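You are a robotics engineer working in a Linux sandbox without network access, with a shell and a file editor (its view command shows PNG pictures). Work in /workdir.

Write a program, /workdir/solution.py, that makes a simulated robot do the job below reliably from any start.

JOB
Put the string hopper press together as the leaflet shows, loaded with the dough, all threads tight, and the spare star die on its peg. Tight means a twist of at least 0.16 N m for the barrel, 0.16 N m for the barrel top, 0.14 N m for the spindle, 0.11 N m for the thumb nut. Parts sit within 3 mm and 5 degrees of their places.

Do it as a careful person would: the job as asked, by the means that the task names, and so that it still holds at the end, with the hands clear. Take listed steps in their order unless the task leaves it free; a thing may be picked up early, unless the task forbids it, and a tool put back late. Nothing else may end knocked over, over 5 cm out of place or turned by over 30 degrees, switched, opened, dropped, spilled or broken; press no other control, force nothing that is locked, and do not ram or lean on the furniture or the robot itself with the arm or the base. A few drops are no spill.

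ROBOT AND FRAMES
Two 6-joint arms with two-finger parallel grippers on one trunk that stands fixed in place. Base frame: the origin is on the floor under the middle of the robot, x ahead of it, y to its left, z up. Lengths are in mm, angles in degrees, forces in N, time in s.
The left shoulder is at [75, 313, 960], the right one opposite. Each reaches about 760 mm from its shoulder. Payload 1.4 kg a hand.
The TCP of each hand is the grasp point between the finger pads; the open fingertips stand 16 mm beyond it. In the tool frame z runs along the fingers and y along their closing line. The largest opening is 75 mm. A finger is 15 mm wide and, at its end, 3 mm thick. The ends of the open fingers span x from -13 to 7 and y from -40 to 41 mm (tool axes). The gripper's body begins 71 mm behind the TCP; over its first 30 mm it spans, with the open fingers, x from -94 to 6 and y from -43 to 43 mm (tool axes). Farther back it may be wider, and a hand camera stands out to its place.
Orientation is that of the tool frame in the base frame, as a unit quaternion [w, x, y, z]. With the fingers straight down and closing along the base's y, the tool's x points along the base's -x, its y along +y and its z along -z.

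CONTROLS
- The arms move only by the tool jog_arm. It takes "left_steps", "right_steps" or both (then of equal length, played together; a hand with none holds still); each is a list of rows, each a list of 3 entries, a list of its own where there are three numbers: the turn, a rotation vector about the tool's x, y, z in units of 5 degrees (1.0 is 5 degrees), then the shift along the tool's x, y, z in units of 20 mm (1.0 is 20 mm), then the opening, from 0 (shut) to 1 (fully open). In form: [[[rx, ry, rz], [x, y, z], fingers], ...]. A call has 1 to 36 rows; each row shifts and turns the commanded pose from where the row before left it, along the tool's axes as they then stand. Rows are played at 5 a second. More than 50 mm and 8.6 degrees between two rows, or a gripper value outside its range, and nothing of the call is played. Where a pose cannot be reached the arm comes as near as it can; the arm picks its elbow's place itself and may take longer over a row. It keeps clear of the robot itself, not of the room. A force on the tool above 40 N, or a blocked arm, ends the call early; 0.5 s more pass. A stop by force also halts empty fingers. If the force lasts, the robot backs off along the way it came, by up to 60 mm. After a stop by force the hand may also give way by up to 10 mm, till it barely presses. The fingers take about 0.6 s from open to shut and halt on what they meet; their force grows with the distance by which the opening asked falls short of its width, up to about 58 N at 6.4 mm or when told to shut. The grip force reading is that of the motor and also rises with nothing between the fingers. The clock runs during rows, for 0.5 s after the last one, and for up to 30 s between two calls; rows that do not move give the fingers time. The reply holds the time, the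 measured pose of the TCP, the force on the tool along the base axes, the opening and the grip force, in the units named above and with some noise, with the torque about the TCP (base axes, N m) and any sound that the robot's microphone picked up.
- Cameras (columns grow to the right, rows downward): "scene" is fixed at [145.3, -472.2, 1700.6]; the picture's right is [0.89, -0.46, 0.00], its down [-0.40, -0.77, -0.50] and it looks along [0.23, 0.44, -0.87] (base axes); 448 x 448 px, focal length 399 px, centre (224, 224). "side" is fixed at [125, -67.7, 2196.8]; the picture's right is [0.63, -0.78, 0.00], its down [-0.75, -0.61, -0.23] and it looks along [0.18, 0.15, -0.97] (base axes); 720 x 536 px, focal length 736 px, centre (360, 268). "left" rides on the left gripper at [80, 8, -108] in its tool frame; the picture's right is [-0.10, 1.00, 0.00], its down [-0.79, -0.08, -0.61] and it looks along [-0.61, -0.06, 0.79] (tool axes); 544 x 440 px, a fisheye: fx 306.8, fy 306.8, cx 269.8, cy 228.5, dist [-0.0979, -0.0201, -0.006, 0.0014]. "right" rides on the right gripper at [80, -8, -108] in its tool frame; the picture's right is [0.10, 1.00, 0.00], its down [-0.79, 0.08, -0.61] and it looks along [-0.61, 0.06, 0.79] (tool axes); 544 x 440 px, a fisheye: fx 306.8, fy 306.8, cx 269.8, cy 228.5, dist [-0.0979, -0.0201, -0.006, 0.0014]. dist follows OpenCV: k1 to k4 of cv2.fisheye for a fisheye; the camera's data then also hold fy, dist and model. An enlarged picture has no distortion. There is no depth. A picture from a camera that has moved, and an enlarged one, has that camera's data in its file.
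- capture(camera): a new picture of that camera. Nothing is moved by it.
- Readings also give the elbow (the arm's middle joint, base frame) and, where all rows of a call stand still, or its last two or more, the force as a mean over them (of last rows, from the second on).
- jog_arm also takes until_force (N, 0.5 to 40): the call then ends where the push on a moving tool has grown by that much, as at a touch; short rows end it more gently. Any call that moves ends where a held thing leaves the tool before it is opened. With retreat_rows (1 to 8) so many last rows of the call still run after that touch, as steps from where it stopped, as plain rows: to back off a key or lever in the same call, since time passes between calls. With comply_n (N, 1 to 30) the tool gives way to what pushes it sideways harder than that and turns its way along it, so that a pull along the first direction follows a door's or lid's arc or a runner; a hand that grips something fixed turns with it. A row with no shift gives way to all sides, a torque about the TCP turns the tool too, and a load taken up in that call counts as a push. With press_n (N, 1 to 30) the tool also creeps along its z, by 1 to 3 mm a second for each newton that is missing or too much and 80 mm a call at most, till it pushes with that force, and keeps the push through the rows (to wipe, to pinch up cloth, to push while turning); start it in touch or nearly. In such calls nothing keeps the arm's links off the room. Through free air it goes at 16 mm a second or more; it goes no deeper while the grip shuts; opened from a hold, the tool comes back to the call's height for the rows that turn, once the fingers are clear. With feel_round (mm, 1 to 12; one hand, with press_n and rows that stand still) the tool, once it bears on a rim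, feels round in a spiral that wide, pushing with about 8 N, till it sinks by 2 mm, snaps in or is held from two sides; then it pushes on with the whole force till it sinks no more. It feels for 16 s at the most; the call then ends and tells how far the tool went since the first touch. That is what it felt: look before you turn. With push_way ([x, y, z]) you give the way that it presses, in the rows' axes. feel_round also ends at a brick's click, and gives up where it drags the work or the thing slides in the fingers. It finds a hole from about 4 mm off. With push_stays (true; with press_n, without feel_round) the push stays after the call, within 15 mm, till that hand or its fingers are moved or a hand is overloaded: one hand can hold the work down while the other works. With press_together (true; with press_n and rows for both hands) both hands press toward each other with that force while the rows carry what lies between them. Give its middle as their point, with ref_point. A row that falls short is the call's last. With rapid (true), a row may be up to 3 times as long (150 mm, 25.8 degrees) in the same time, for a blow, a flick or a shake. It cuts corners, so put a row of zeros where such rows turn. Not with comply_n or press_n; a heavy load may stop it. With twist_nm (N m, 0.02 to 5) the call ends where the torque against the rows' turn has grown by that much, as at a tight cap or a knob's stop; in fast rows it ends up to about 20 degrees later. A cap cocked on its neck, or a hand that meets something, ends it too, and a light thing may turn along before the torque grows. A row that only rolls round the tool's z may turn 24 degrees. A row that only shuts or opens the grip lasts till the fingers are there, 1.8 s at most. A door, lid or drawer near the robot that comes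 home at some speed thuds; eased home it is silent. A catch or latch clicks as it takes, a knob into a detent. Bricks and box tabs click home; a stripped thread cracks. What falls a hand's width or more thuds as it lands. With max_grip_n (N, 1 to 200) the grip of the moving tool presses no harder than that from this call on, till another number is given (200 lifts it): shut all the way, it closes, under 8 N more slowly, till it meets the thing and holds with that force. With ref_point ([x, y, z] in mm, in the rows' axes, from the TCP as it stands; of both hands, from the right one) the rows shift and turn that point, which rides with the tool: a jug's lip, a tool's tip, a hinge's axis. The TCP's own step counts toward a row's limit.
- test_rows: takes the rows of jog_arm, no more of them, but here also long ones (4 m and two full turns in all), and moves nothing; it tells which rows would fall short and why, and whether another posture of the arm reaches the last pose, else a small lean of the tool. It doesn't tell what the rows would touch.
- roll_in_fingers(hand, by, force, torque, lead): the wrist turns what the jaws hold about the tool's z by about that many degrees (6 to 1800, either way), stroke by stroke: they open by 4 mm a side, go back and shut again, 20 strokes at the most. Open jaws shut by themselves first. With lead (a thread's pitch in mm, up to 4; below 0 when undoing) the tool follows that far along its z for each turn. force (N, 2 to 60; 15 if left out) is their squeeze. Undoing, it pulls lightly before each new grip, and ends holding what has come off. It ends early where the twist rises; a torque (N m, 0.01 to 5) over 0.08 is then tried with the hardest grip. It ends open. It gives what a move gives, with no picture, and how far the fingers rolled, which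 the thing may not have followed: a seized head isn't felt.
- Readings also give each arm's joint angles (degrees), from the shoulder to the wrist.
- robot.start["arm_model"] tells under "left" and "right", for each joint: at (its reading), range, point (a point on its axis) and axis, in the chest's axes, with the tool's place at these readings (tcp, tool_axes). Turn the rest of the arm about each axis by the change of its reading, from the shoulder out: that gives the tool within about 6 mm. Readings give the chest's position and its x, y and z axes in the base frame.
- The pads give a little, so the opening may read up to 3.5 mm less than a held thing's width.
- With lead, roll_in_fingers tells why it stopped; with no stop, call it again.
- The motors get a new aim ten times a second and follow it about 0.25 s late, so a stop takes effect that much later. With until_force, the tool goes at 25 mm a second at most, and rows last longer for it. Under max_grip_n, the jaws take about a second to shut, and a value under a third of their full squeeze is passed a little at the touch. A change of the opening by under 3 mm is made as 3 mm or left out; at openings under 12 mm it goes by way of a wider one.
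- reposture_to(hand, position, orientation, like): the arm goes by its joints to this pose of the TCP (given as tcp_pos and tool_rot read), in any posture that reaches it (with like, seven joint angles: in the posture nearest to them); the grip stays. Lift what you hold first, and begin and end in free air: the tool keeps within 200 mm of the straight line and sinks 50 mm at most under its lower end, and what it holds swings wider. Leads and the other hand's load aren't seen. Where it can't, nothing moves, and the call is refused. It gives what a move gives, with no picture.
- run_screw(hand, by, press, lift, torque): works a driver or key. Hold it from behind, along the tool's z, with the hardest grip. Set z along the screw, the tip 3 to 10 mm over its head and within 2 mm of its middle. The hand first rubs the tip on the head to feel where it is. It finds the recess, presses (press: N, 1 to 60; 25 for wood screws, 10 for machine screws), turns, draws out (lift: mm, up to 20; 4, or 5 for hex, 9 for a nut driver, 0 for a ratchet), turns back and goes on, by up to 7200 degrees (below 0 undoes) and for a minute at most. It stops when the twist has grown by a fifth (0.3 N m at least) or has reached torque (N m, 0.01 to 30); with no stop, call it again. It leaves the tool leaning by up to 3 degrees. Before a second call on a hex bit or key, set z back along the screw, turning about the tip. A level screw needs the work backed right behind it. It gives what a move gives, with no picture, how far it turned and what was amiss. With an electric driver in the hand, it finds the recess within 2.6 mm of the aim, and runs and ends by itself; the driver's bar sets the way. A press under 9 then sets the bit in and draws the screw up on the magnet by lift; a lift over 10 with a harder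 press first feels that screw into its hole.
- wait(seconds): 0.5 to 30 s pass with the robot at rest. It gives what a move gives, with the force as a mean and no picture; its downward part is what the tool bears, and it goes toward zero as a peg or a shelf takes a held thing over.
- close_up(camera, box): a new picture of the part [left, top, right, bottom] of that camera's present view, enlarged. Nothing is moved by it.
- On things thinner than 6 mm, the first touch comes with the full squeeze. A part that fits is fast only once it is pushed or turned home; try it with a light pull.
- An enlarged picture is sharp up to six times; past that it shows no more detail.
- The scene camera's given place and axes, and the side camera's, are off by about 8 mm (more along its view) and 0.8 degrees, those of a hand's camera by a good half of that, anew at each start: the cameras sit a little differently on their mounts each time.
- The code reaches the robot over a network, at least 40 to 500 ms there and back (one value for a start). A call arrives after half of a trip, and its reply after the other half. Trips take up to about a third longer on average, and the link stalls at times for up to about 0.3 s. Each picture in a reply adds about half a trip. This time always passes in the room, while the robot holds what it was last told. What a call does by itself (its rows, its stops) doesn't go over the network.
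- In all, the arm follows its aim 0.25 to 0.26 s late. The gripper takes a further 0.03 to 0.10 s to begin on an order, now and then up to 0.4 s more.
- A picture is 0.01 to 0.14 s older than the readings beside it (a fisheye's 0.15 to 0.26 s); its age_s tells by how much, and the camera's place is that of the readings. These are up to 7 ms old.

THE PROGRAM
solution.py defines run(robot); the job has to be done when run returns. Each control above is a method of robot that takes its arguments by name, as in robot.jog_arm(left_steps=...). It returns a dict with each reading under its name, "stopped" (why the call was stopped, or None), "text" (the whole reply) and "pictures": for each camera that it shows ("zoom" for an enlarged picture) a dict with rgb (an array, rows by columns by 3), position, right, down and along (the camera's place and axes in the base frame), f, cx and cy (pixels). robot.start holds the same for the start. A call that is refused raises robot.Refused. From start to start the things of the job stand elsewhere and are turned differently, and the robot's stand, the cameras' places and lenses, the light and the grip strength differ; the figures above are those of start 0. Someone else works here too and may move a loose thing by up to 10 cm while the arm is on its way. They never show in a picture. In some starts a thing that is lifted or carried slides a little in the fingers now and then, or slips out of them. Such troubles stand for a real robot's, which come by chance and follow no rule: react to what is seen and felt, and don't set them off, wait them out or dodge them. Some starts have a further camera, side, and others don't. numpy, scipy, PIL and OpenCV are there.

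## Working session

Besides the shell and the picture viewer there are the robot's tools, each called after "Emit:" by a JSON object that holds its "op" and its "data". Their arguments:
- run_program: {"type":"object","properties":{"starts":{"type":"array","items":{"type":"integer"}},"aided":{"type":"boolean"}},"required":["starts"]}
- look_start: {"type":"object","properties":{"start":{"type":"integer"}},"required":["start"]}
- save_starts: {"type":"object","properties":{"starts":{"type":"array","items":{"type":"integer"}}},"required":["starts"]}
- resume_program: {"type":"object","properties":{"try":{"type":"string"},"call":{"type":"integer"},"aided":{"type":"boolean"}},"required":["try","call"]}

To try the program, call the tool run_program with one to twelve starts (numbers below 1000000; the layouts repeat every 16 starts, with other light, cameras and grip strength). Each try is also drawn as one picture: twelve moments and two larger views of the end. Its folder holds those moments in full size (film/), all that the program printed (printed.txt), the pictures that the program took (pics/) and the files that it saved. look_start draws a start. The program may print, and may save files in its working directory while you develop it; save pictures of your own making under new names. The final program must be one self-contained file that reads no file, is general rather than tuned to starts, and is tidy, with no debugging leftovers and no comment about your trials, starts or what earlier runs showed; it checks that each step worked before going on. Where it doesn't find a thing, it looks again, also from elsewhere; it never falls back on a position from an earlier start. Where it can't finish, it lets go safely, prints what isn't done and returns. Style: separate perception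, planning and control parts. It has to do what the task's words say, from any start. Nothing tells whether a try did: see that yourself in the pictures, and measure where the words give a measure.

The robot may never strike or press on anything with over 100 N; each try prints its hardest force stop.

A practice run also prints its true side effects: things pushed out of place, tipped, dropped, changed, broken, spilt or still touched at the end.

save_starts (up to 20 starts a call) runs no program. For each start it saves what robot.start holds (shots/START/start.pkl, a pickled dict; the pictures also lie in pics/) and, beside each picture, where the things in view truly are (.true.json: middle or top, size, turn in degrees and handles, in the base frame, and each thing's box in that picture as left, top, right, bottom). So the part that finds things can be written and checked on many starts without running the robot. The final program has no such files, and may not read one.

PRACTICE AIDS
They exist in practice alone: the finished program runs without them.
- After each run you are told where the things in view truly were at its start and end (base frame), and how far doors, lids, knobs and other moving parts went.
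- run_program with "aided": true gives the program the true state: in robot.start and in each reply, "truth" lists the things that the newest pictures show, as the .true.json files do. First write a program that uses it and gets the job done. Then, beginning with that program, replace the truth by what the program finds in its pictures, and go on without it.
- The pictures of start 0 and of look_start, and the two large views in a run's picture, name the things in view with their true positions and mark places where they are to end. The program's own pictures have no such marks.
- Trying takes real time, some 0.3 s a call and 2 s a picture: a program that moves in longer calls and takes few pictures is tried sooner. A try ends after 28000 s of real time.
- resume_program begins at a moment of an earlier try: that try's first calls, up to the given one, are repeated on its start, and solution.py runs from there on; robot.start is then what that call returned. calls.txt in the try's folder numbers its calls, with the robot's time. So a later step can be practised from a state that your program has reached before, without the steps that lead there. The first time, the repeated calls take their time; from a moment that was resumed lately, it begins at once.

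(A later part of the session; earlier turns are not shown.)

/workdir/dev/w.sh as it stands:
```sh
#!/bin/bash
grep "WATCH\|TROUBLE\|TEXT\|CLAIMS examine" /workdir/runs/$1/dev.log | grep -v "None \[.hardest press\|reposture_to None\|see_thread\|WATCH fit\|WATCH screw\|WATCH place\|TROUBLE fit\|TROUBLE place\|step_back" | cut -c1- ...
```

Emit:
{"op": "run_program", "data": {"starts": [196,197,198,199,200,201,202,203,211,216,219,227], "aided": true}}

```text
start 196: the program ran to its end; ended at 1333 s after 675 calls; force stops 0; side effects: none; picture: runs/101_start196/film.png
truly, at the start (base frame, mm): press stand middle [437.0, 146.0, 761.0], turned 25.0 degrees; brass die middle [367.0, 351.0, 735.0], turned -89.0 degrees; star die middle [366.0, 456.0, 735.0], turned -89.0 degrees; dough roll middle [430.0, 410.0, 751.0], turned -108.0 degrees; piston middle [365.0, -53.0, 736.0], turned -90.0 degrees; cross handle middle [440.0, -104.0, 731.0], turned -90.0 degrees; barrel middle [520.0, -54.0, 765.0], turned -90.0 degrees; barrel top middle [526.0, 357.0, 742.0], turned -63.0 degrees; spindle middle [519.0, -159.0, 769.0], turned -90.0 degrees; thumb nut middle [364.0, -158.0, 736.0], turned -90.0 degrees; parts tray middle [440.0, -114.0, 733.0], turned -90.0 degrees; parts tray middle [431.0, 412.0, 727.0], turned -89.0 degrees
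truly, at the end (base frame, mm): press stand middle [370.0, 130.0, 761.0], turned 39.0 degrees; brass die middle [389.0, 146.0, 800.0], turned -155.0 degrees; star die middle [319.0, 91.0, 741.0], turned 172.0 degrees; dough roll middle [390.0, 145.0, 829.0], turned -148.0 degrees; piston middle [389.0, 145.0, 868.0], turned -67.0 degrees; cross handle middle [390.0, 146.0, 961.0], turned -43.0 degrees; barrel middle [389.0, 146.0, 831.0], turned -20.0 degrees; barrel top middle [389.0, 146.0, 880.0], turned -41.0 degrees; spindle middle [389.0, 146.0, 927.0], turned -43.0 degrees; thumb nut middle [389.0, 146.0, 974.0], turned -8.0 degrees; parts tray middle [431.0, 412.0, 727.0], turned -89.0 degrees; parts tray middle [440.0, -114.0, 733.0], turned -90.0 degrees; yellow t-shirt middle [482.0, 750.0, 742.0], its own corners (two of the hem, then the upper outer ends) [[431.0, 727.0, 723.0], [486.0, 756.0, 722.0], [514.0, 688.0, 721.0], [438.0, 865.0, 721.0]], the middle of its top edge [527.0, 785.0, 722.0], 22% lying open
The press is together, and the star die is on its peg.
calls 675 real 1915s

start 197: the program ran to its end; ended at 1291 s after 681 calls; force stops 0; side effects: none; picture: runs/101_start197/film.png
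truly, at the start (base frame, mm): press stand middle [537.0, -7.0, 761.0], turned -98.0 degrees; brass die middle [412.0, 218.0, 735.0], turned -96.0 degrees; star die middle [422.0, 322.0, 735.0], turned -96.0 degrees; dough roll middle [499.0, 330.0, 751.0], turned -174.0 degrees; piston middle [385.0, -200.0, 736.0], turned -89.0 degrees; cross handle middle [461.0, -248.0, 731.0], turned -89.0 degrees; barrel middle [539.0, -196.0, 765.0], turned -89.0 degrees; barrel top middle [482.0, 238.0, 742.0], turned -94.0 degrees; spindle middle [542.0, -301.0, 769.0], turned -89.0 degrees; thumb nut middle [387.0, -305.0, 736.0], turned -89.0 degrees; parts tray middle [482.0, 271.0, 727.0], turned -96.0 degrees; parts tray middle [461.0, -258.0, 733.0], turned -89.0 degrees
truly, at the end (base frame, mm): press stand middle [382.0, -5.0, 761.0], turned -96.0 degrees; brass die middle [380.0, -29.0, 800.0], turned -128.0 degrees; star die middle [389.0, 59.0, 741.0], turned 178.0 degrees; dough roll middle [381.0, -29.0, 829.0], turned 136.0 degrees; piston middle [380.0, -29.0, 868.0], turned -65.0 degrees; cross handle middle [380.0, -29.0, 961.0], turned -171.0 degrees; barrel middle [380.0, -30.0, 831.0], turned -8.0 degrees; barrel top middle [380.0, -30.0, 880.0], turned -74.0 degrees; spindle middle [380.0, -30.0, 927.0], turned 10.0 degrees; thumb nut middle [380.0, -30.0, 974.0], turned 5.0 degrees; parts tray middle [482.0, 271.0, 727.0], turned -96.0 degrees; parts tray middle [461.0, -258.0, 733.0], turned -89.0 degrees; yellow t-shirt middle [532.0, 600.0, 742.0], its own corners (two of the hem, then the upper outer ends) [[481.0, 576.0, 723.0], [536.0, 606.0, 722.0], [565.0, 538.0, 721.0], [488.0, 715.0, 721.0]], the middle of its top edge [578.0, 635.0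, 722.0], 22% lying open
The press is together, and the star die is on its peg.
calls 681 real 2016s

start 198: the program ran to its end; ended at 1504 s after 720 calls; force stops 0; side effects: none; picture: runs/101_start198/film.png
truly, at the start (base frame, mm): press stand middle [500.0, 110.0, 761.0], turned 93.0 degrees; brass die middle [412.0, 320.0, 735.0], turned -89.0 degrees; star die middle [411.0, 425.0, 735.0], turned -89.0 degrees; dough roll middle [561.0, 414.0, 751.0], turned -116.0 degrees; piston middle [393.0, -106.0, 736.0], turned -88.0 degrees; cross handle middle [469.0, -153.0, 731.0], turned -88.0 degrees; barrel middle [547.0, -101.0, 765.0], turned -88.0 degrees; barrel top middle [514.0, 323.0, 742.0], turned -18.0 degrees; spindle middle [550.0, -206.0, 769.0], turned -88.0 degrees; thumb nut middle [395.0, -211.0, 736.0], turned -88.0 degrees; parts tray middle [477.0, 381.0, 727.0], turned -89.0 degrees; yellow t-shirt middle [532.0, 700.0, 742.0], its own corners (two of the hem, then the upper outer ends) [[481.0, 676.0, 723.0], [536.0, 706.0, 722.0], [565.0, 638.0, 721.0], [488.0, 815.0, 721.0]], the middle of its top edge [578.0, 735.0, 722.0], 22% lying open; parts tray middle [469.0, -163.0, 733.0], turned -88.0 degrees
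truly, at the end (base frame, mm): press stand middle [388.0, 88.0, 761.0], turned 102.0 degrees; brass die middle [382.0, 112.0, 800.0], turned -122.0 degrees; star die middle [401.0, 26.0, 741.0], turned -145.0 degrees; dough roll middle [384.0, 112.0, 829.0], turned -157.0 degrees; piston middle [383.0, 112.0, 868.0], turned -68.0 degrees; cross handle middle [382.0, 113.0, 961.0], turned -115.0 degrees; barrel middle [382.0, 113.0, 831.0], turned -31.0 degrees; barrel top middle [382.0, 113.0, 880.0], turned 9.0 degrees; spindle middle [382.0, 113.0, 927.0], turned -25.0 degrees; thumb nut middle [382.0, 113.0, 974.0], turned -40.0 degrees; parts tray middle [477.0, 381.0, 727.0], turned -89.0 degrees; parts tray middle [469.0, -163.0, 733.0], turned -88.0 degrees; yellow t-shirt middle [532.0, 700.0, 742.0], its own corners (two of the hem, then the upper outer ends) [[481.0, 676.0, 723.0], [536.0, 706.0, 722.0], [565.0, 638.0, 721.0], [488.0, 815.0, 721.0]], the middle of its top edge [578.0, 735.0, 722.0], 22% lying open
The press is together, and the star die is on its peg.
calls 720 real 2234s

start 199: the program ran to its end; ended at 1607 s after 874 calls; force stops 0; side effects: none; picture: runs/101_start199/film.png
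truly, at the start (base frame, mm): press stand middle [548.0, -3.0, 761.0], turned 130.0 degrees; brass die middle [441.0, 221.0, 735.0], turned -94.0 degrees; star die middle [449.0, 326.0, 735.0], turned -94.0 degrees; dough roll middle [569.0, 316.0, 751.0], turned -94.0 degrees; piston middle [403.0, -216.0, 736.0], turned -89.0 degrees; cross handle middle [479.0, -264.0, 731.0], turned -89.0 degrees; barrel middle [558.0, -213.0, 765.0], turned -89.0 degrees; barrel top middle [588.0, 246.0, 742.0], turned -8.0 degrees; spindle middle [560.0, -318.0, 769.0], turned -89.0 degrees; thumb nut middle [405.0, -321.0, 736.0], turned -89.0 degrees; parts tray middle [479.0, -274.0, 733.0], turned -89.0 degrees; parts tray middle [511.0, 276.0, 727.0], turned -94.0 degrees
truly, at the end (base frame, mm): press stand middle [422.0, -12.0, 761.0], turned 140.0 degrees; brass die middle [403.0, 3.0, 800.0], turned -125.0 degrees; star die middle [471.0, -53.0, 741.0], turned -175.0 degrees; dough roll middle [404.0, 2.0, 829.0], turned -134.0 degrees; piston middle [404.0, 3.0, 868.0], turned -64.0 degrees; cross handle middle [403.0, 3.0, 961.0], turned -90.0 degrees; barrel middle [403.0, 3.0, 831.0], turned 4.0 degrees; barrel top middle [403.0, 3.0, 880.0], turned 9.0 degrees; spindle middle [403.0, 3.0, 927.0], turned -1.0 degrees; thumb nut middle [403.0, 3.0, 974.0], turned -15.0 degrees; parts tray middle [511.0, 276.0, 727.0], turned -94.0 degrees; parts tray middle [479.0, -274.0, 733.0], turned -89.0 degrees; yellow t-shirt middle [532.0, 600.0, 742.0], its own corners (two of the hem, then the upper outer ends) [[481.0, 576.0, 723.0], [536.0, 606.0, 722.0], [565.0, 538.0, 721.0], [488.0, 715.0, 721.0]], the middle of its top edge [578.0, 635.0, 722.0], 22%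 lying open
Attempt 1 to fit the piston failed: the piston is not as it was.
Attempt 1 to fit the cross handle failed: the cross handle does not go in.
The press is together, and the star die is on its peg.
calls 874 real 2412s

start 200: the program ran to its end; ended at 1607 s after 791 calls; force stops 0; side effects: none; picture: runs/101_start200/film.png
truly, at the start (base frame, mm): press stand middle [573.0, 78.0, 761.0], turned 6.0 degrees; brass die middle [424.0, 261.0, 735.0], turned -87.0 degrees; star die middle [419.0, 366.0, 735.0], turned -87.0 degrees; dough roll middle [609.0, 389.0, 751.0], turned -113.0 degrees; piston middle [403.0, -140.0, 736.0], turned -96.0 degrees; cross handle middle [473.0, -198.0, 731.0], turned -96.0 degrees; barrel middle [558.0, -156.0, 765.0], turned -96.0 degrees; barrel top middle [518.0, 359.0, 742.0], turned 180.0 degrees; spindle middle [547.0, -260.0, 769.0], turned -96.0 degrees; thumb nut middle [393.0, -245.0, 736.0], turned -96.0 degrees; parts tray middle [486.0, 325.0, 727.0], turned -87.0 degrees; parts tray middle [472.0, -208.0, 733.0], turned -96.0 degrees
truly, at the end (base frame, mm): press stand middle [419.0, 36.0, 761.0], turned 11.0 degrees; brass die middle [443.0, 40.0, 800.0], turned -116.0 degrees; star die middle [355.0, 24.0, 741.0], turned -97.0 degrees; dough roll middle [445.0, 40.0, 829.0], turned -158.0 degrees; piston middle [444.0, 41.0, 868.0], turned -79.0 degrees; cross handle middle [443.0, 41.0, 961.0], turned -126.0 degrees; barrel middle [443.0, 41.0, 831.0], turned -32.0 degrees; barrel top middle [443.0, 41.0, 880.0], turned -172.0 degrees; spindle middle [443.0, 41.0, 927.0], turned -34.0 degrees; thumb nut middle [443.0, 41.0, 974.0], turned -31.0 degrees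; parts tray middle [486.0, 325.0, 727.0], turned -87.0 degrees; parts tray middle [472.0, -208.0, 733.0], turned -96.0 degrees; yellow t-shirt middle [532.0, 650.0, 742.0], its own corners (two of the hem, then the upper outer ends) [[481.0, 626.0, 723.0], [536.0, 656.0, 722.0], [565.0, 588.0, 721.0], [488.0, 765.0, 721.0]], the middle of its top edge [578.0, 685.0, 722.0], 22% lying open
The press is together, and the star die is on its peg.
calls 791 real 2398s

start 201: the program ran to its end; ended at 1888 s after 1049 calls; force stops 0; side effects: none; picture: runs/101_start201/film.png
truly, at the start (base frame, mm): press stand middle [520.0, 152.0, 761.0], turned -103.0 degrees; brass die middle [368.0, 375.0, 735.0], turned -85.0 degrees; star die middle [359.0, 480.0, 735.0], turned -85.0 degrees; dough roll middle [496.0, 453.0, 751.0], turned 43.0 degrees; piston middle [335.0, -72.0, 736.0], turned -81.0 degrees; cross handle middle [417.0, -111.0, 731.0], turned -81.0 degrees; barrel middle [489.0, -49.0, 765.0], turned -81.0 degrees; barrel top middle [456.0, 348.0, 742.0], turned -107.0 degrees; spindle middle [504.0, -153.0, 769.0], turned -81.0 degrees; thumb nut middle [351.0, -176.0, 736.0], turned -81.0 degrees; parts tray middle [427.0, 441.0, 727.0], turned -85.0 degrees; parts tray middle [418.0, -121.0, 733.0], turned -81.0 degrees
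truly, at the end (base frame, mm): press stand middle [331.0, 121.0, 761.0], turned -101.0 degrees; brass die middle [326.0, 96.0, 800.0], turned -135.0 degrees; star die middle [343.0, 184.0, 741.0], turned -77.0 degrees; dough roll middle [328.0, 96.0, 829.0], turned -8.0 degrees; piston middle [326.0, 95.0, 868.0], turned -65.0 degrees; cross handle middle [326.0, 96.0, 961.0], turned -5.0 degrees; barrel middle [326.0, 96.0, 831.0], turned 4.0 degrees; barrel top middle [326.0, 96.0, 880.0], turned -91.0 degrees; spindle middle [326.0, 96.0, 927.0], turned -8.0 degrees; thumb nut middle [326.0, 96.0, 974.0], turned -29.0 degrees; parts tray middle [427.0, 441.0, 727.0], turned -85.0 degrees; parts tray middle [418.0, -121.0, 733.0], turned -81.0 degrees; yellow t-shirt middle [482.0, 750.0, 742.0], its own corners (two of the hem, then the upper outer ends) [[431.0, 727.0, 723.0], [486.0, 756.0, 722.0], [514.0, 688.0, 721.0], [438.0, 865.0, 721.0]], the middle of its top edge [527.0, 785.0, 722.0], 22% lying open
The fingers closed too far and may have dented the dough.
Attempt 1 to fit the cross handle failed: the cross handle does not go in.
Attempt 2 to fit the cross handle failed: the cross handle does not go in.
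Attempt 3 to fit the cross handle failed: the cross handle is not as it was.
The press is together, and the star die is on its peg.
calls 1049 real 2768s

start 202: the program ran to its end; ended at 1333 s after 661 calls; force stops 0; side effects: none; picture: runs/101_start202/film.png
truly, at the start (base frame, mm): press stand middle [582.0, -41.0, 761.0], turned -111.0 degrees; brass die middle [415.0, 155.0, 735.0], turned -90.0 degrees; star die middle [415.0, 260.0, 735.0], turned -90.0 degrees; dough roll middle [555.0, 287.0, 751.0], turned -38.0 degrees; piston middle [400.0, -246.0, 736.0], turned -88.0 degrees; cross handle middle [477.0, -293.0, 731.0], turned -88.0 degrees; barrel middle [555.0, -240.0, 765.0], turned -88.0 degrees; barrel top middle [590.0, 141.0, 742.0], turned 56.0 degrees; spindle middle [559.0, -345.0, 769.0], turned -88.0 degrees; thumb nut middle [404.0, -351.0, 736.0], turned -88.0 degrees; yellow t-shirt middle [532.0, 550.0, 742.0], its own corners (two of the hem, then the upper outer ends) [[481.0, 526.0, 723.0], [536.0, 556.0, 722.0], [565.0, 488.0, 721.0], [488.0, 665.0, 721.0]], the middle of its top edge [577.0, 585.0, 722.0], 22% lying open; parts tray middle [477.0, -303.0, 733.0], turned -88.0 degrees; parts tray middle [480.0, 215.0, 727.0], turned -90.0 degrees
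truly, at the end (base frame, mm): press stand middle [406.0, -35.0, 761.0], turned -127.0 degrees; brass die middle [391.0, -54.0, 800.0], turned -116.0 degrees; star die middle [445.0, 16.0, 741.0], turned -76.0 degrees; dough roll middle [390.0, -53.0, 829.0], turned -84.0 degrees; piston middle [391.0, -54.0, 868.0], turned -60.0 degrees; cross handle middle [391.0, -54.0, 961.0], turned 2.0 degrees; barrel middle [391.0, -55.0, 831.0], turned -12.0 degrees; barrel top middle [391.0, -55.0, 880.0], turned 65.0 degrees; spindle middle [391.0, -55.0, 927.0], turned 4.0 degrees; thumb nut middle [391.0, -55.0, 974.0], turned 22.0 degrees; parts tray middle [477.0, -303.0, 733.0], turned -88.0 degrees; yellow t-shirt middle [532.0, 550.0, 742.0], its own corners (two of the hem, then the upper outer ends) [[481.0, 526.0, 723.0], [536.0, 556.0, 722.0], [565.0, 488.0, 721.0], [488.0, 665.0, 721.0]], the middle of its top edge [577.0, 585.0, 722.0], 22% lying open; parts tray middle [480.0, 215.0, 727.0], turned -90.0 degrees
The press is together, and the star die is on its peg.
calls 661 real 1995s

start 203: the program ran to its end; ended at 1718 s after 745 calls; force stops 0; side effects: none; picture: runs/101_start203/film.png
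truly, at the start (base frame, mm): press stand middle [514.0, 171.0, 761.0], turned 19.0 degrees; brass die middle [415.0, 355.0, 735.0], turned -90.0 degrees; star die middle [415.0, 460.0, 735.0], turned -90.0 degrees; dough roll middle [536.0, 488.0, 751.0], turned 91.0 degrees; piston middle [410.0, -51.0, 736.0], turned -89.0 degrees; cross handle middle [487.0, -99.0, 731.0], turned -89.0 degrees; barrel middle [565.0, -47.0, 765.0], turned -89.0 degrees; barrel top middle [530.0, 384.0, 742.0], turned -80.0 degrees; spindle middle [568.0, -152.0, 769.0], turned -89.0 degrees; thumb nut middle [413.0, -156.0, 736.0], turned -89.0 degrees; parts tray middle [480.0, 415.0, 727.0], turned -90.0 degrees; parts tray middle [487.0, -109.0, 733.0], turned -89.0 degrees
truly, at the end (base frame, mm): press stand middle [412.0, 130.0, 761.0], turned 20.0 degrees; brass die middle [436.0, 139.0, 800.0], turned -123.0 degrees; star die middle [351.0, 109.0, 741.0], turned -104.0 degrees; dough roll middle [435.0, 141.0, 829.0], turned 45.0 degrees; piston middle [437.0, 139.0, 868.0], turned -67.0 degrees; cross handle middle [436.0, 139.0, 961.0], turned -43.0 degrees; barrel middle [436.0, 139.0, 831.0], turned -19.0 degrees; barrel top middle [436.0, 139.0, 880.0], turned -54.0 degrees; spindle middle [436.0, 139.0, 927.0], turned -43.0 degrees; thumb nut middle [436.0, 139.0, 974.0], turned -6.0 degrees; parts tray middle [480.0, 415.0, 727.0], turned -90.0 degrees; parts tray middle [487.0, -109.0, 733.0], turned -89.0 degrees
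The press is together, and the star die is on its peg.
calls 745 real 2489s

start 211: the program ran to its end; ended at 1829 s after 1037 calls; force stops 0; side effects: none; picture: runs/101_start211/film.png
truly, at the start (base frame, mm): press stand middle [533.0, 50.0, 761.0], turned -33.0 degrees; brass die middle [496.0, 263.0, 735.0], turned -86.0 degrees; star die middle [488.0, 367.0, 735.0], turned -86.0 degrees; dough roll middle [564.0, 280.0, 751.0], turned -79.0 degrees; piston middle [434.0, -164.0, 736.0], turned -88.0 degrees; cross handle middle [511.0, -210.0, 731.0], turned -88.0 degrees; barrel middle [589.0, -157.0, 765.0], turned -88.0 degrees; barrel top middle [652.0, 296.0, 742.0], turned -42.0 degrees; spindle middle [594.0, -262.0, 769.0], turned -88.0 degrees; thumb nut middle [439.0, -269.0, 736.0], turned -88.0 degrees; parts tray middle [556.0, 328.0, 727.0], turned -86.0 degrees; yellow t-shirt middle [582.0, 650.0, 742.0], its own corners (two of the hem, then the upper outer ends) [[531.0, 626.0, 723.0], [586.0, 656.0, 722.0], [615.0, 588.0, 721.0], [538.0, 765.0, 721.0]], the middle of its top edge [628.0, 685.0, 722.0], 22% lying open
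truly, at the end (base frame, mm): press stand middle [461.0, 23.0, 761.0], turned -43.0 degrees; brass die middle [480.0, 7.0, 800.0], turned -115.0 degrees; star die middle [414.0, 68.0, 741.0], turned -136.0 degrees; dough roll middle [482.0, 6.0, 829.0], turned -113.0 degrees; piston middle [480.0, 6.0, 868.0], turned -72.0 degrees; cross handle middle [480.0, 6.0, 961.0], turned -122.0 degrees; barrel middle [480.0, 6.0, 831.0], turned -47.0 degrees; barrel top middle [480.0, 6.0, 880.0], turned -37.0 degrees; spindle middle [480.0, 6.0, 927.0], turned -34.0 degrees; thumb nut middle [480.0, 6.0, 974.0], turned -44.0 degrees; parts tray middle [556.0, 328.0, 727.0], turned -86.0 degrees; parts tray middle [512.0, -220.0, 733.0], turned -88.0 degrees; yellow t-shirt middle [582.0, 650.0, 742.0], its own corners (two of the hem, then the upper outer ends) [[531.0, 626.0, 723.0], [586.0, 656.0, 722.0], [615.0, 588.0, 721.0], [538.0, 765.0, 721.0]], the middle of its top edge [628.0, 685.0, 722.0], 22% lying open
Attempt 1 to fit the barrel failed: the barrel is not to be seen in the hand.
Attempt 2 to fit the barrel failed: the stand is not to be seen.
Attempt 3 to fit the barrel failed: the brass die is not in its seat.
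The press is together, and the star die is on its peg.
calls 1037 real 2859s

start 216: the program ran to its end; ended at 1656 s after 958 calls; force stops 0; side effects: none; picture: runs/101_start216/film.png
truly, at the start (base frame, mm): press stand middle [573.0, 78.0, 761.0], turned 6.0 degrees; brass die middle [424.0, 261.0, 735.0], turned -87.0 degrees; star die middle [419.0, 366.0, 735.0], turned -87.0 degrees; dough roll middle [609.0, 389.0, 751.0], turned -113.0 degrees; piston middle [403.0, -140.0, 736.0], turned -96.0 degrees; cross handle middle [473.0, -198.0, 731.0], turned -96.0 degrees; barrel middle [558.0, -156.0, 765.0], turned -96.0 degrees; barrel top middle [518.0, 359.0, 742.0], turned 180.0 degrees; spindle middle [547.0, -260.0, 769.0], turned -96.0 degrees; thumb nut middle [393.0, -245.0, 736.0], turned -96.0 degrees; parts tray middle [486.0, 325.0, 727.0], turned -87.0 degrees; parts tray middle [472.0, -208.0, 733.0], turned -96.0 degrees
truly, at the end (base frame, mm): press stand middle [417.0, 37.0, 761.0], turned 12.0 degrees; brass die middle [442.0, 42.0, 800.0], turned -115.0 degrees; star die middle [354.0, 25.0, 741.0], turned -97.0 degrees; dough roll middle [440.0, 43.0, 829.0], turned -155.0 degrees; piston middle [442.0, 43.0, 868.0], turned -79.0 degrees; cross handle middle [442.0, 42.0, 961.0], turned -133.0 degrees; barrel middle [441.0, 42.0, 831.0], turned -33.0 degrees; barrel top middle [441.0, 42.0, 880.0], turned -164.0 degrees; spindle middle [441.0, 42.0, 927.0], turned -38.0 degrees; thumb nut middle [441.0, 42.0, 974.0], turned -49.0 degrees; parts tray middle [486.0, 325.0, 727.0], turned -87.0 degrees; parts tray middle [472.0, -208.0, 733.0], turned -96.0 degrees; yellow t-shirt middle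 [532.0, 650.0, 742.0], its own corners (two of the hem, then the upper outer ends) [[481.0, 626.0, 723.0], [536.0, 656.0, 722.0], [565.0, 588.0, 721.0], [488.0, 765.0, 721.0]], the middle of its top edge [578.0, 685.0, 722.0], 22% lying open
Attempt 1 to fit the cross handle failed: the cross handle does not go in.
Attempt 2 to fit the cross handle failed: the cross handle does not go in.
The press is together, and the star die is on its peg.
calls 958 real 2527s

start 219: the program ran to its end; ended at 1416 s after 750 calls; force stops 0; side effects: none; picture: runs/101_start219/film.png
truly, at the start (base frame, mm): press stand middle [514.0, 171.0, 761.0], turned 19.0 degrees; brass die middle [415.0, 355.0, 735.0], turned -90.0 degrees; star die middle [415.0, 460.0, 735.0], turned -90.0 degrees; dough roll middle [536.0, 488.0, 751.0], turned 91.0 degrees; piston middle [410.0, -51.0, 736.0], turned -89.0 degrees; cross handle middle [487.0, -99.0, 731.0], turned -89.0 degrees; barrel middle [565.0, -47.0, 765.0], turned -89.0 degrees; barrel top middle [530.0, 384.0, 742.0], turned -80.0 degrees; spindle middle [568.0, -152.0, 769.0], turned -89.0 degrees; thumb nut middle [413.0, -156.0, 736.0], turned -89.0 degrees; parts tray middle [487.0, -109.0, 733.0], turned -89.0 degrees; parts tray middle [480.0, 415.0, 727.0], turned -90.0 degrees; yellow t-shirt middle [532.0, 750.0, 742.0], its own corners (two of the hem, then the upper outer ends) [[481.0, 726.0, 723.0], [536.0, 756.0, 722.0], [565.0, 688.0, 721.0], [488.0, 865.0, 721.0]], the middle of its top edge [578.0, 785.0, 722.0], 22% lying open
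truly, at the end (base frame, mm): press stand middle [415.0, 129.0, 761.0], turned 20.0 degrees; brass die middle [438.0, 138.0, 800.0], turned -124.0 degrees; star die middle [354.0, 108.0, 741.0], turned -104.0 degrees; dough roll middle [439.0, 138.0, 829.0], turned 45.0 degrees; piston middle [437.0, 138.0, 868.0], turned -67.0 degrees; cross handle middle [438.0, 138.0, 961.0], turned -42.0 degrees; barrel middle [438.0, 138.0, 831.0], turned -18.0 degrees; barrel top middle [438.0, 138.0, 880.0], turned -61.0 degrees; spindle middle [438.0, 138.0, 927.0], turned -44.0 degrees; thumb nut middle [438.0, 138.0, 974.0], turned -10.0 degrees; parts tray middle [480.0, 415.0, 727.0], turned -90.0 degrees; parts tray middle [487.0, -109.0, 733.0], turned -89.0 degrees
The press is together, and the star die is on its peg.
calls 750 real 2207s

start 227: the program ran to its end; ended at 1686 s after 999 calls; force stops 0; side effects: none; picture: runs/101_start227/film.png
truly, at the start (base frame, mm): press stand middle [533.0, 50.0, 761.0], turned -33.0 degrees; brass die middle [496.0, 263.0, 735.0], turned -86.0 degrees; star die middle [488.0, 367.0, 735.0], turned -86.0 degrees; dough roll middle [564.0, 280.0, 751.0], turned -79.0 degrees; piston middle [434.0, -164.0, 736.0], turned -88.0 degrees; cross handle middle [511.0, -210.0, 731.0], turned -88.0 degrees; barrel middle [589.0, -157.0, 765.0], turned -88.0 degrees; barrel top middle [652.0, 296.0, 742.0], turned -42.0 degrees; spindle middle [594.0, -262.0, 769.0], turned -88.0 degrees; thumb nut middle [439.0, -269.0, 736.0], turned -88.0 degrees; parts tray middle [512.0, -220.0, 733.0], turned -88.0 degrees; parts tray middle [556.0, 328.0, 727.0], turned -86.0 degrees
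truly, at the end (base frame, mm): press stand middle [464.0, 27.0, 761.0], turned -40.0 degrees; brass die middle [483.0, 11.0, 800.0], turned -115.0 degrees; star die middle [414.0, 68.0, 741.0], turned -128.0 degrees; dough roll middle [484.0, 11.0, 829.0], turned -112.0 degrees; piston middle [483.0, 10.0, 868.0], turned -71.0 degrees; cross handle middle [483.0, 10.0, 961.0], turned -125.0 degrees; barrel middle [483.0, 10.0, 831.0], turned -41.0 degrees; barrel top middle [483.0, 10.0, 880.0], turned -30.0 degrees; spindle middle [483.0, 10.0, 927.0], turned -38.0 degrees; thumb nut middle [483.0, 10.0, 974.0], turned -51.0 degrees; parts tray middle [556.0, 328.0, 727.0], turned -86.0 degrees; parts tray middle [512.0, -220.0, 733.0], turned -88.0 degrees; yellow t-shirt middle [582.0, 650.0, 742.0], its own corners (two of the hem, then the upper outer ends) [[531.0, 626.0, 723.0], [586.0, 656.0, 722.0], [615.0, 588.0, 721.0], [538.0, 765.0, 721.0]], the middle of its top edge [628.0, 685.0, 722.0], 22% lying open
The press is together, and the star die is on its peg.
calls 999 real 2608s
```

```bash
cd /workdir; ls; wc -l src/*.py; ls runs | tail -20
```

```text
__pycache__
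dev
pics
runs
shots
solution.py
src
start0
    25 src/00_head.py
   312 src/10_geometry.py
   214 src/20_models.py
    41 src/25_chain.py
   279 src/30_fit.py
   167 src/32_search.py
   103 src/34_reckon.py
   335 src/36_world.py
   452 src/40_plan.py
   317 src/50_arm.py
   655 src/60_job.py
  2900 total
096_start192
096_start193
096_start194
096_start195
097_start188
098_start172
099_start172
100_start188
101_start196
101_start197
101_start198
101_start199
101_start200
101_start201
101_start202
101_start203
101_start211
101_start216
101_start219
101_start227
```

```bash
cd /workdir; dev/w.sh 101_start201 200 | tail -80
```

```text
[19] WATCH learn_arm None  None 
[38] WATCH learn_arm None  None 
[55] WATCH prepare None  None 
[80] WATCH drag_stand None  None 
[80] WATCH draw_stand_near None  None 
[91] WATCH take star die  off [ 14. 297.] z 29 yaw 16 tilt 0 stand [326.  95.] -101 
[94] WATCH bring star die  off [-0.  4.] z 43 yaw 24 tilt 1 stand [326.  95.] -101 37.475516787762025
[107] WATCH put_in star die  off [-0.  1.] z 20 yaw 24 tilt 0 stand [326.  95.] -101 
[110] WATCH confirm star die est z 19.8 off [-0.  1.] z 20 yaw 24 tilt 0 stand [326.  95.] -101 
[122] WATCH take brass die  off [ 41. 280.] z 31 yaw 16 tilt 0 stand [326.  95.] -101 
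[125] WATCH bring brass die  off [2. 1.] z 98 yaw -34 tilt 0 stand [326.  95.] -101 -37.3359330505679
[129] WATCH put_in brass die  off [1. 1.] z 86 yaw -34 tilt 0 stand [326.  95.] -101 
[132] WATCH confirm brass die est z 79.0 off [1. 1.] z 79 yaw -34 tilt 0 stand [326.  95.] -101 
[144] WATCH take barrel  off [ 161. -145.] z 16 yaw 20 tilt 0 stand [326.  95.] -101 
[147] WATCH bring barrel  off [ 1. -1.] z 93 yaw 105 tilt 1 stand [326.  95.] -101 115.02285526123316
[176] WATCH put_in barrel  off [-0.  1.] z 77 yaw 106 tilt 1 stand [326.  95.] -101 
[178] WATCH start_thread barrel  off [-0. -0.] z 75 yaw -43 tilt 0 stand [326.  96.] -101 0.8333333333333334
[250] WATCH tighten barrel est z 70.2 off [-0. -0.] z 71 yaw -70 tilt 0 stand [326.  96.] -101 False
[291] WATCH tighten barrel est z 70.2 off [-0. -0.] z 70 yaw 143 tilt 0 stand [326.  96.] -101 False
[313] WATCH tighten barrel est z 70.2 off [-0. -0.] z 70 yaw 105 tilt 0 stand [326.  96.] -101 True
[317] WATCH confirm barrel est z 70.0 off [-0. -0.] z 70 yaw 105 tilt 0 stand [326.  96.] -101 
[330] WATCH take dough  off [169. 356.] z 21 yaw 144 tilt 0 stand [326.  96.] -101 
[333] WATCH bring dough  off [-1.  4.] z 161 yaw 93 tilt 1 stand [326.  96.] -101 -37.11488542478568
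[340] WATCH put_in dough  off [-0.  1.] z 125 yaw 93 tilt 2 stand [326.  96.] -101 
[343] WATCH confirm dough est z 82.0 off [ 2. -0.] z 82 yaw 93 tilt 0 stand [326.  96.] -101 
[356] WATCH take piston  off [   7. -170.] z 20 yaw 20 tilt 1 stand [326.  96.] -101 
[359] WATCH bring piston  off [ 1. -0.] z 176 yaw 36 tilt 1 stand [326.  96.] -101 55.129485464670935
[372] WATCH put_in piston  off [-0. -1.] z 135 yaw 36 tilt 1 stand [326.  96.] -101 
[375] WATCH confirm piston est z 136.0 off [-0. -1.] z 136 yaw 36 tilt 0 stand [326.  96.] -101 
[384] WATCH take barrel top  off [128. 252.] z 19 yaw -6 tilt 0 stand [326.  96.] -101 
[387] WATCH bring barrel top  off [-1.  2.] z 158 yaw 12 tilt 1 stand [326.  96.] -101 22.870002593307014
[393] WATCH put_in barrel top  off [-0. -0.] z 149 yaw 12 tilt 1 stand [326.  96.] -101 
[395] WATCH start_thread barrel top  off [-0. -0.] z 147 yaw -137 tilt 0 stand [326.  96.] -101 0.8333333333333334
[460] WATCH tighten barrel top est z 142.2 off [-0. -0.] z 142 yaw 10 tilt 0 stand [326.  96.] -101 True
[464] WATCH confirm barrel top est z 142.0 off [-0. -0.] z 142 yaw 10 tilt 0 stand [326.  96.] -101 
[478] WATCH take spindle  off [ 177. -249.] z 34 yaw 19 tilt 1 stand [326.  96.] -101 
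[481] WATCH bring spindle  off [-0. -5.] z 190 yaw 93 tilt 1 stand [326.  96.] -101 95.11418828892425
[490] WATCH put_in spindle  off [-0. -0.] z 174 yaw 93 tilt 0 stand [326.  96.] -101 
[492] WATCH start_thread spindle  off [-0. -0.] z 173 yaw -12 tilt 0 stand [326.  96.] -101 0.8743192760010327
[586] WATCH tighten spindle est z 162.4 off [-0. -0.] z 162 yaw 93 tilt 0 stand [326.  96.] -101 True
[590] WATCH confirm spindle est z 162.0 off [-0. -0.] z 162 yaw 93 tilt 0 stand [326.  96.] -101 
[605] WATCH take cross handle  off [  90. -207.] z 20 yaw 20 tilt 1 stand [326.  96.] -101 
[608] WATCH bring cross handle  off [-0. -0.] z 256 yaw 5 tilt 3 stand [326.  96.] -101 82.99999995939939
[704] TROUBLE put_in cross handle the cross handle does not go in ([326.0, 97.0, 971.0], [963.0, 979.0], -104.0, 0)
[709] WATCH bring cross handle  off [-2.  2.] z 268 yaw 5 tilt 1 stand [326.  96.] -101 82.96117331606789
[803] TROUBLE put_in cross handle the cross handle does not go in ([326.0, 98.0, 970.0], [961.0, 978.0], -104.0, 1)
[821] WATCH put_back cross handle  off [  90. -206.] z 4 yaw 19 tilt 0 stand [326.  96.] -101 
[827] TROUBLE take cross handle the cross handle is not as it was ([343.0, -89.0, 731.0], [724.0, 739.0], -74.0, 0)
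[835] WATCH locate cross handle  off [  17. -185.] z 4 yaw 27 tilt 0 stand [326.  96.] -101 
[848] WATCH take cross handle  off [  16. -184.] z 18 yaw 27 tilt 1 stand [326.  96.] -101 
[851] WATCH bring cross handle  off [-1. -4.] z 263 yaw 94 tilt 0 stand [326.  96.] -101 352.83010588630395
[878] WATCH put_in cross handle  off [-0. -0.] z 232 yaw 95 tilt 2 stand [326.  96.] -101 
[881] WATCH confirm cross handle est z 234.0 off [-0. -0.] z 234 yaw 95 tilt 0 stand [326.  96.] -101 
[892] WATCH take thumb nut  off [  26. -272.] z 22 yaw 19 tilt 0 stand [326.  96.] -101 
[895] WATCH bring thumb nut  off [ 2. -3.] z 271 yaw 81 tilt 1 stand [326.  96.] -101 85.12537319242188
[917] WATCH put_in thumb nut  off [-0. -0.] z 248 yaw 81 tilt 0 stand [326.  96.] -101 
[919] WATCH start_thread thumb nut  off [-0. -0.] z 247 yaw -8 tilt 0 stand [326.  96.] -101 0.249438110405179
[1042] WATCH tighten thumb nut est z 242.1 off [-0. -0.] z 242 yaw 72 tilt 0 stand [326.  96.] -101 True
[1046] WATCH confirm thumb nut est z 242.0 off [-0. -0.] z 242 yaw 72 tilt 0 stand [326.  96.] -101 
[1047] WATCH put_back None  None 
[1049] WATCH put_back None  None 
[1049] WATCH put_back None  None 
```

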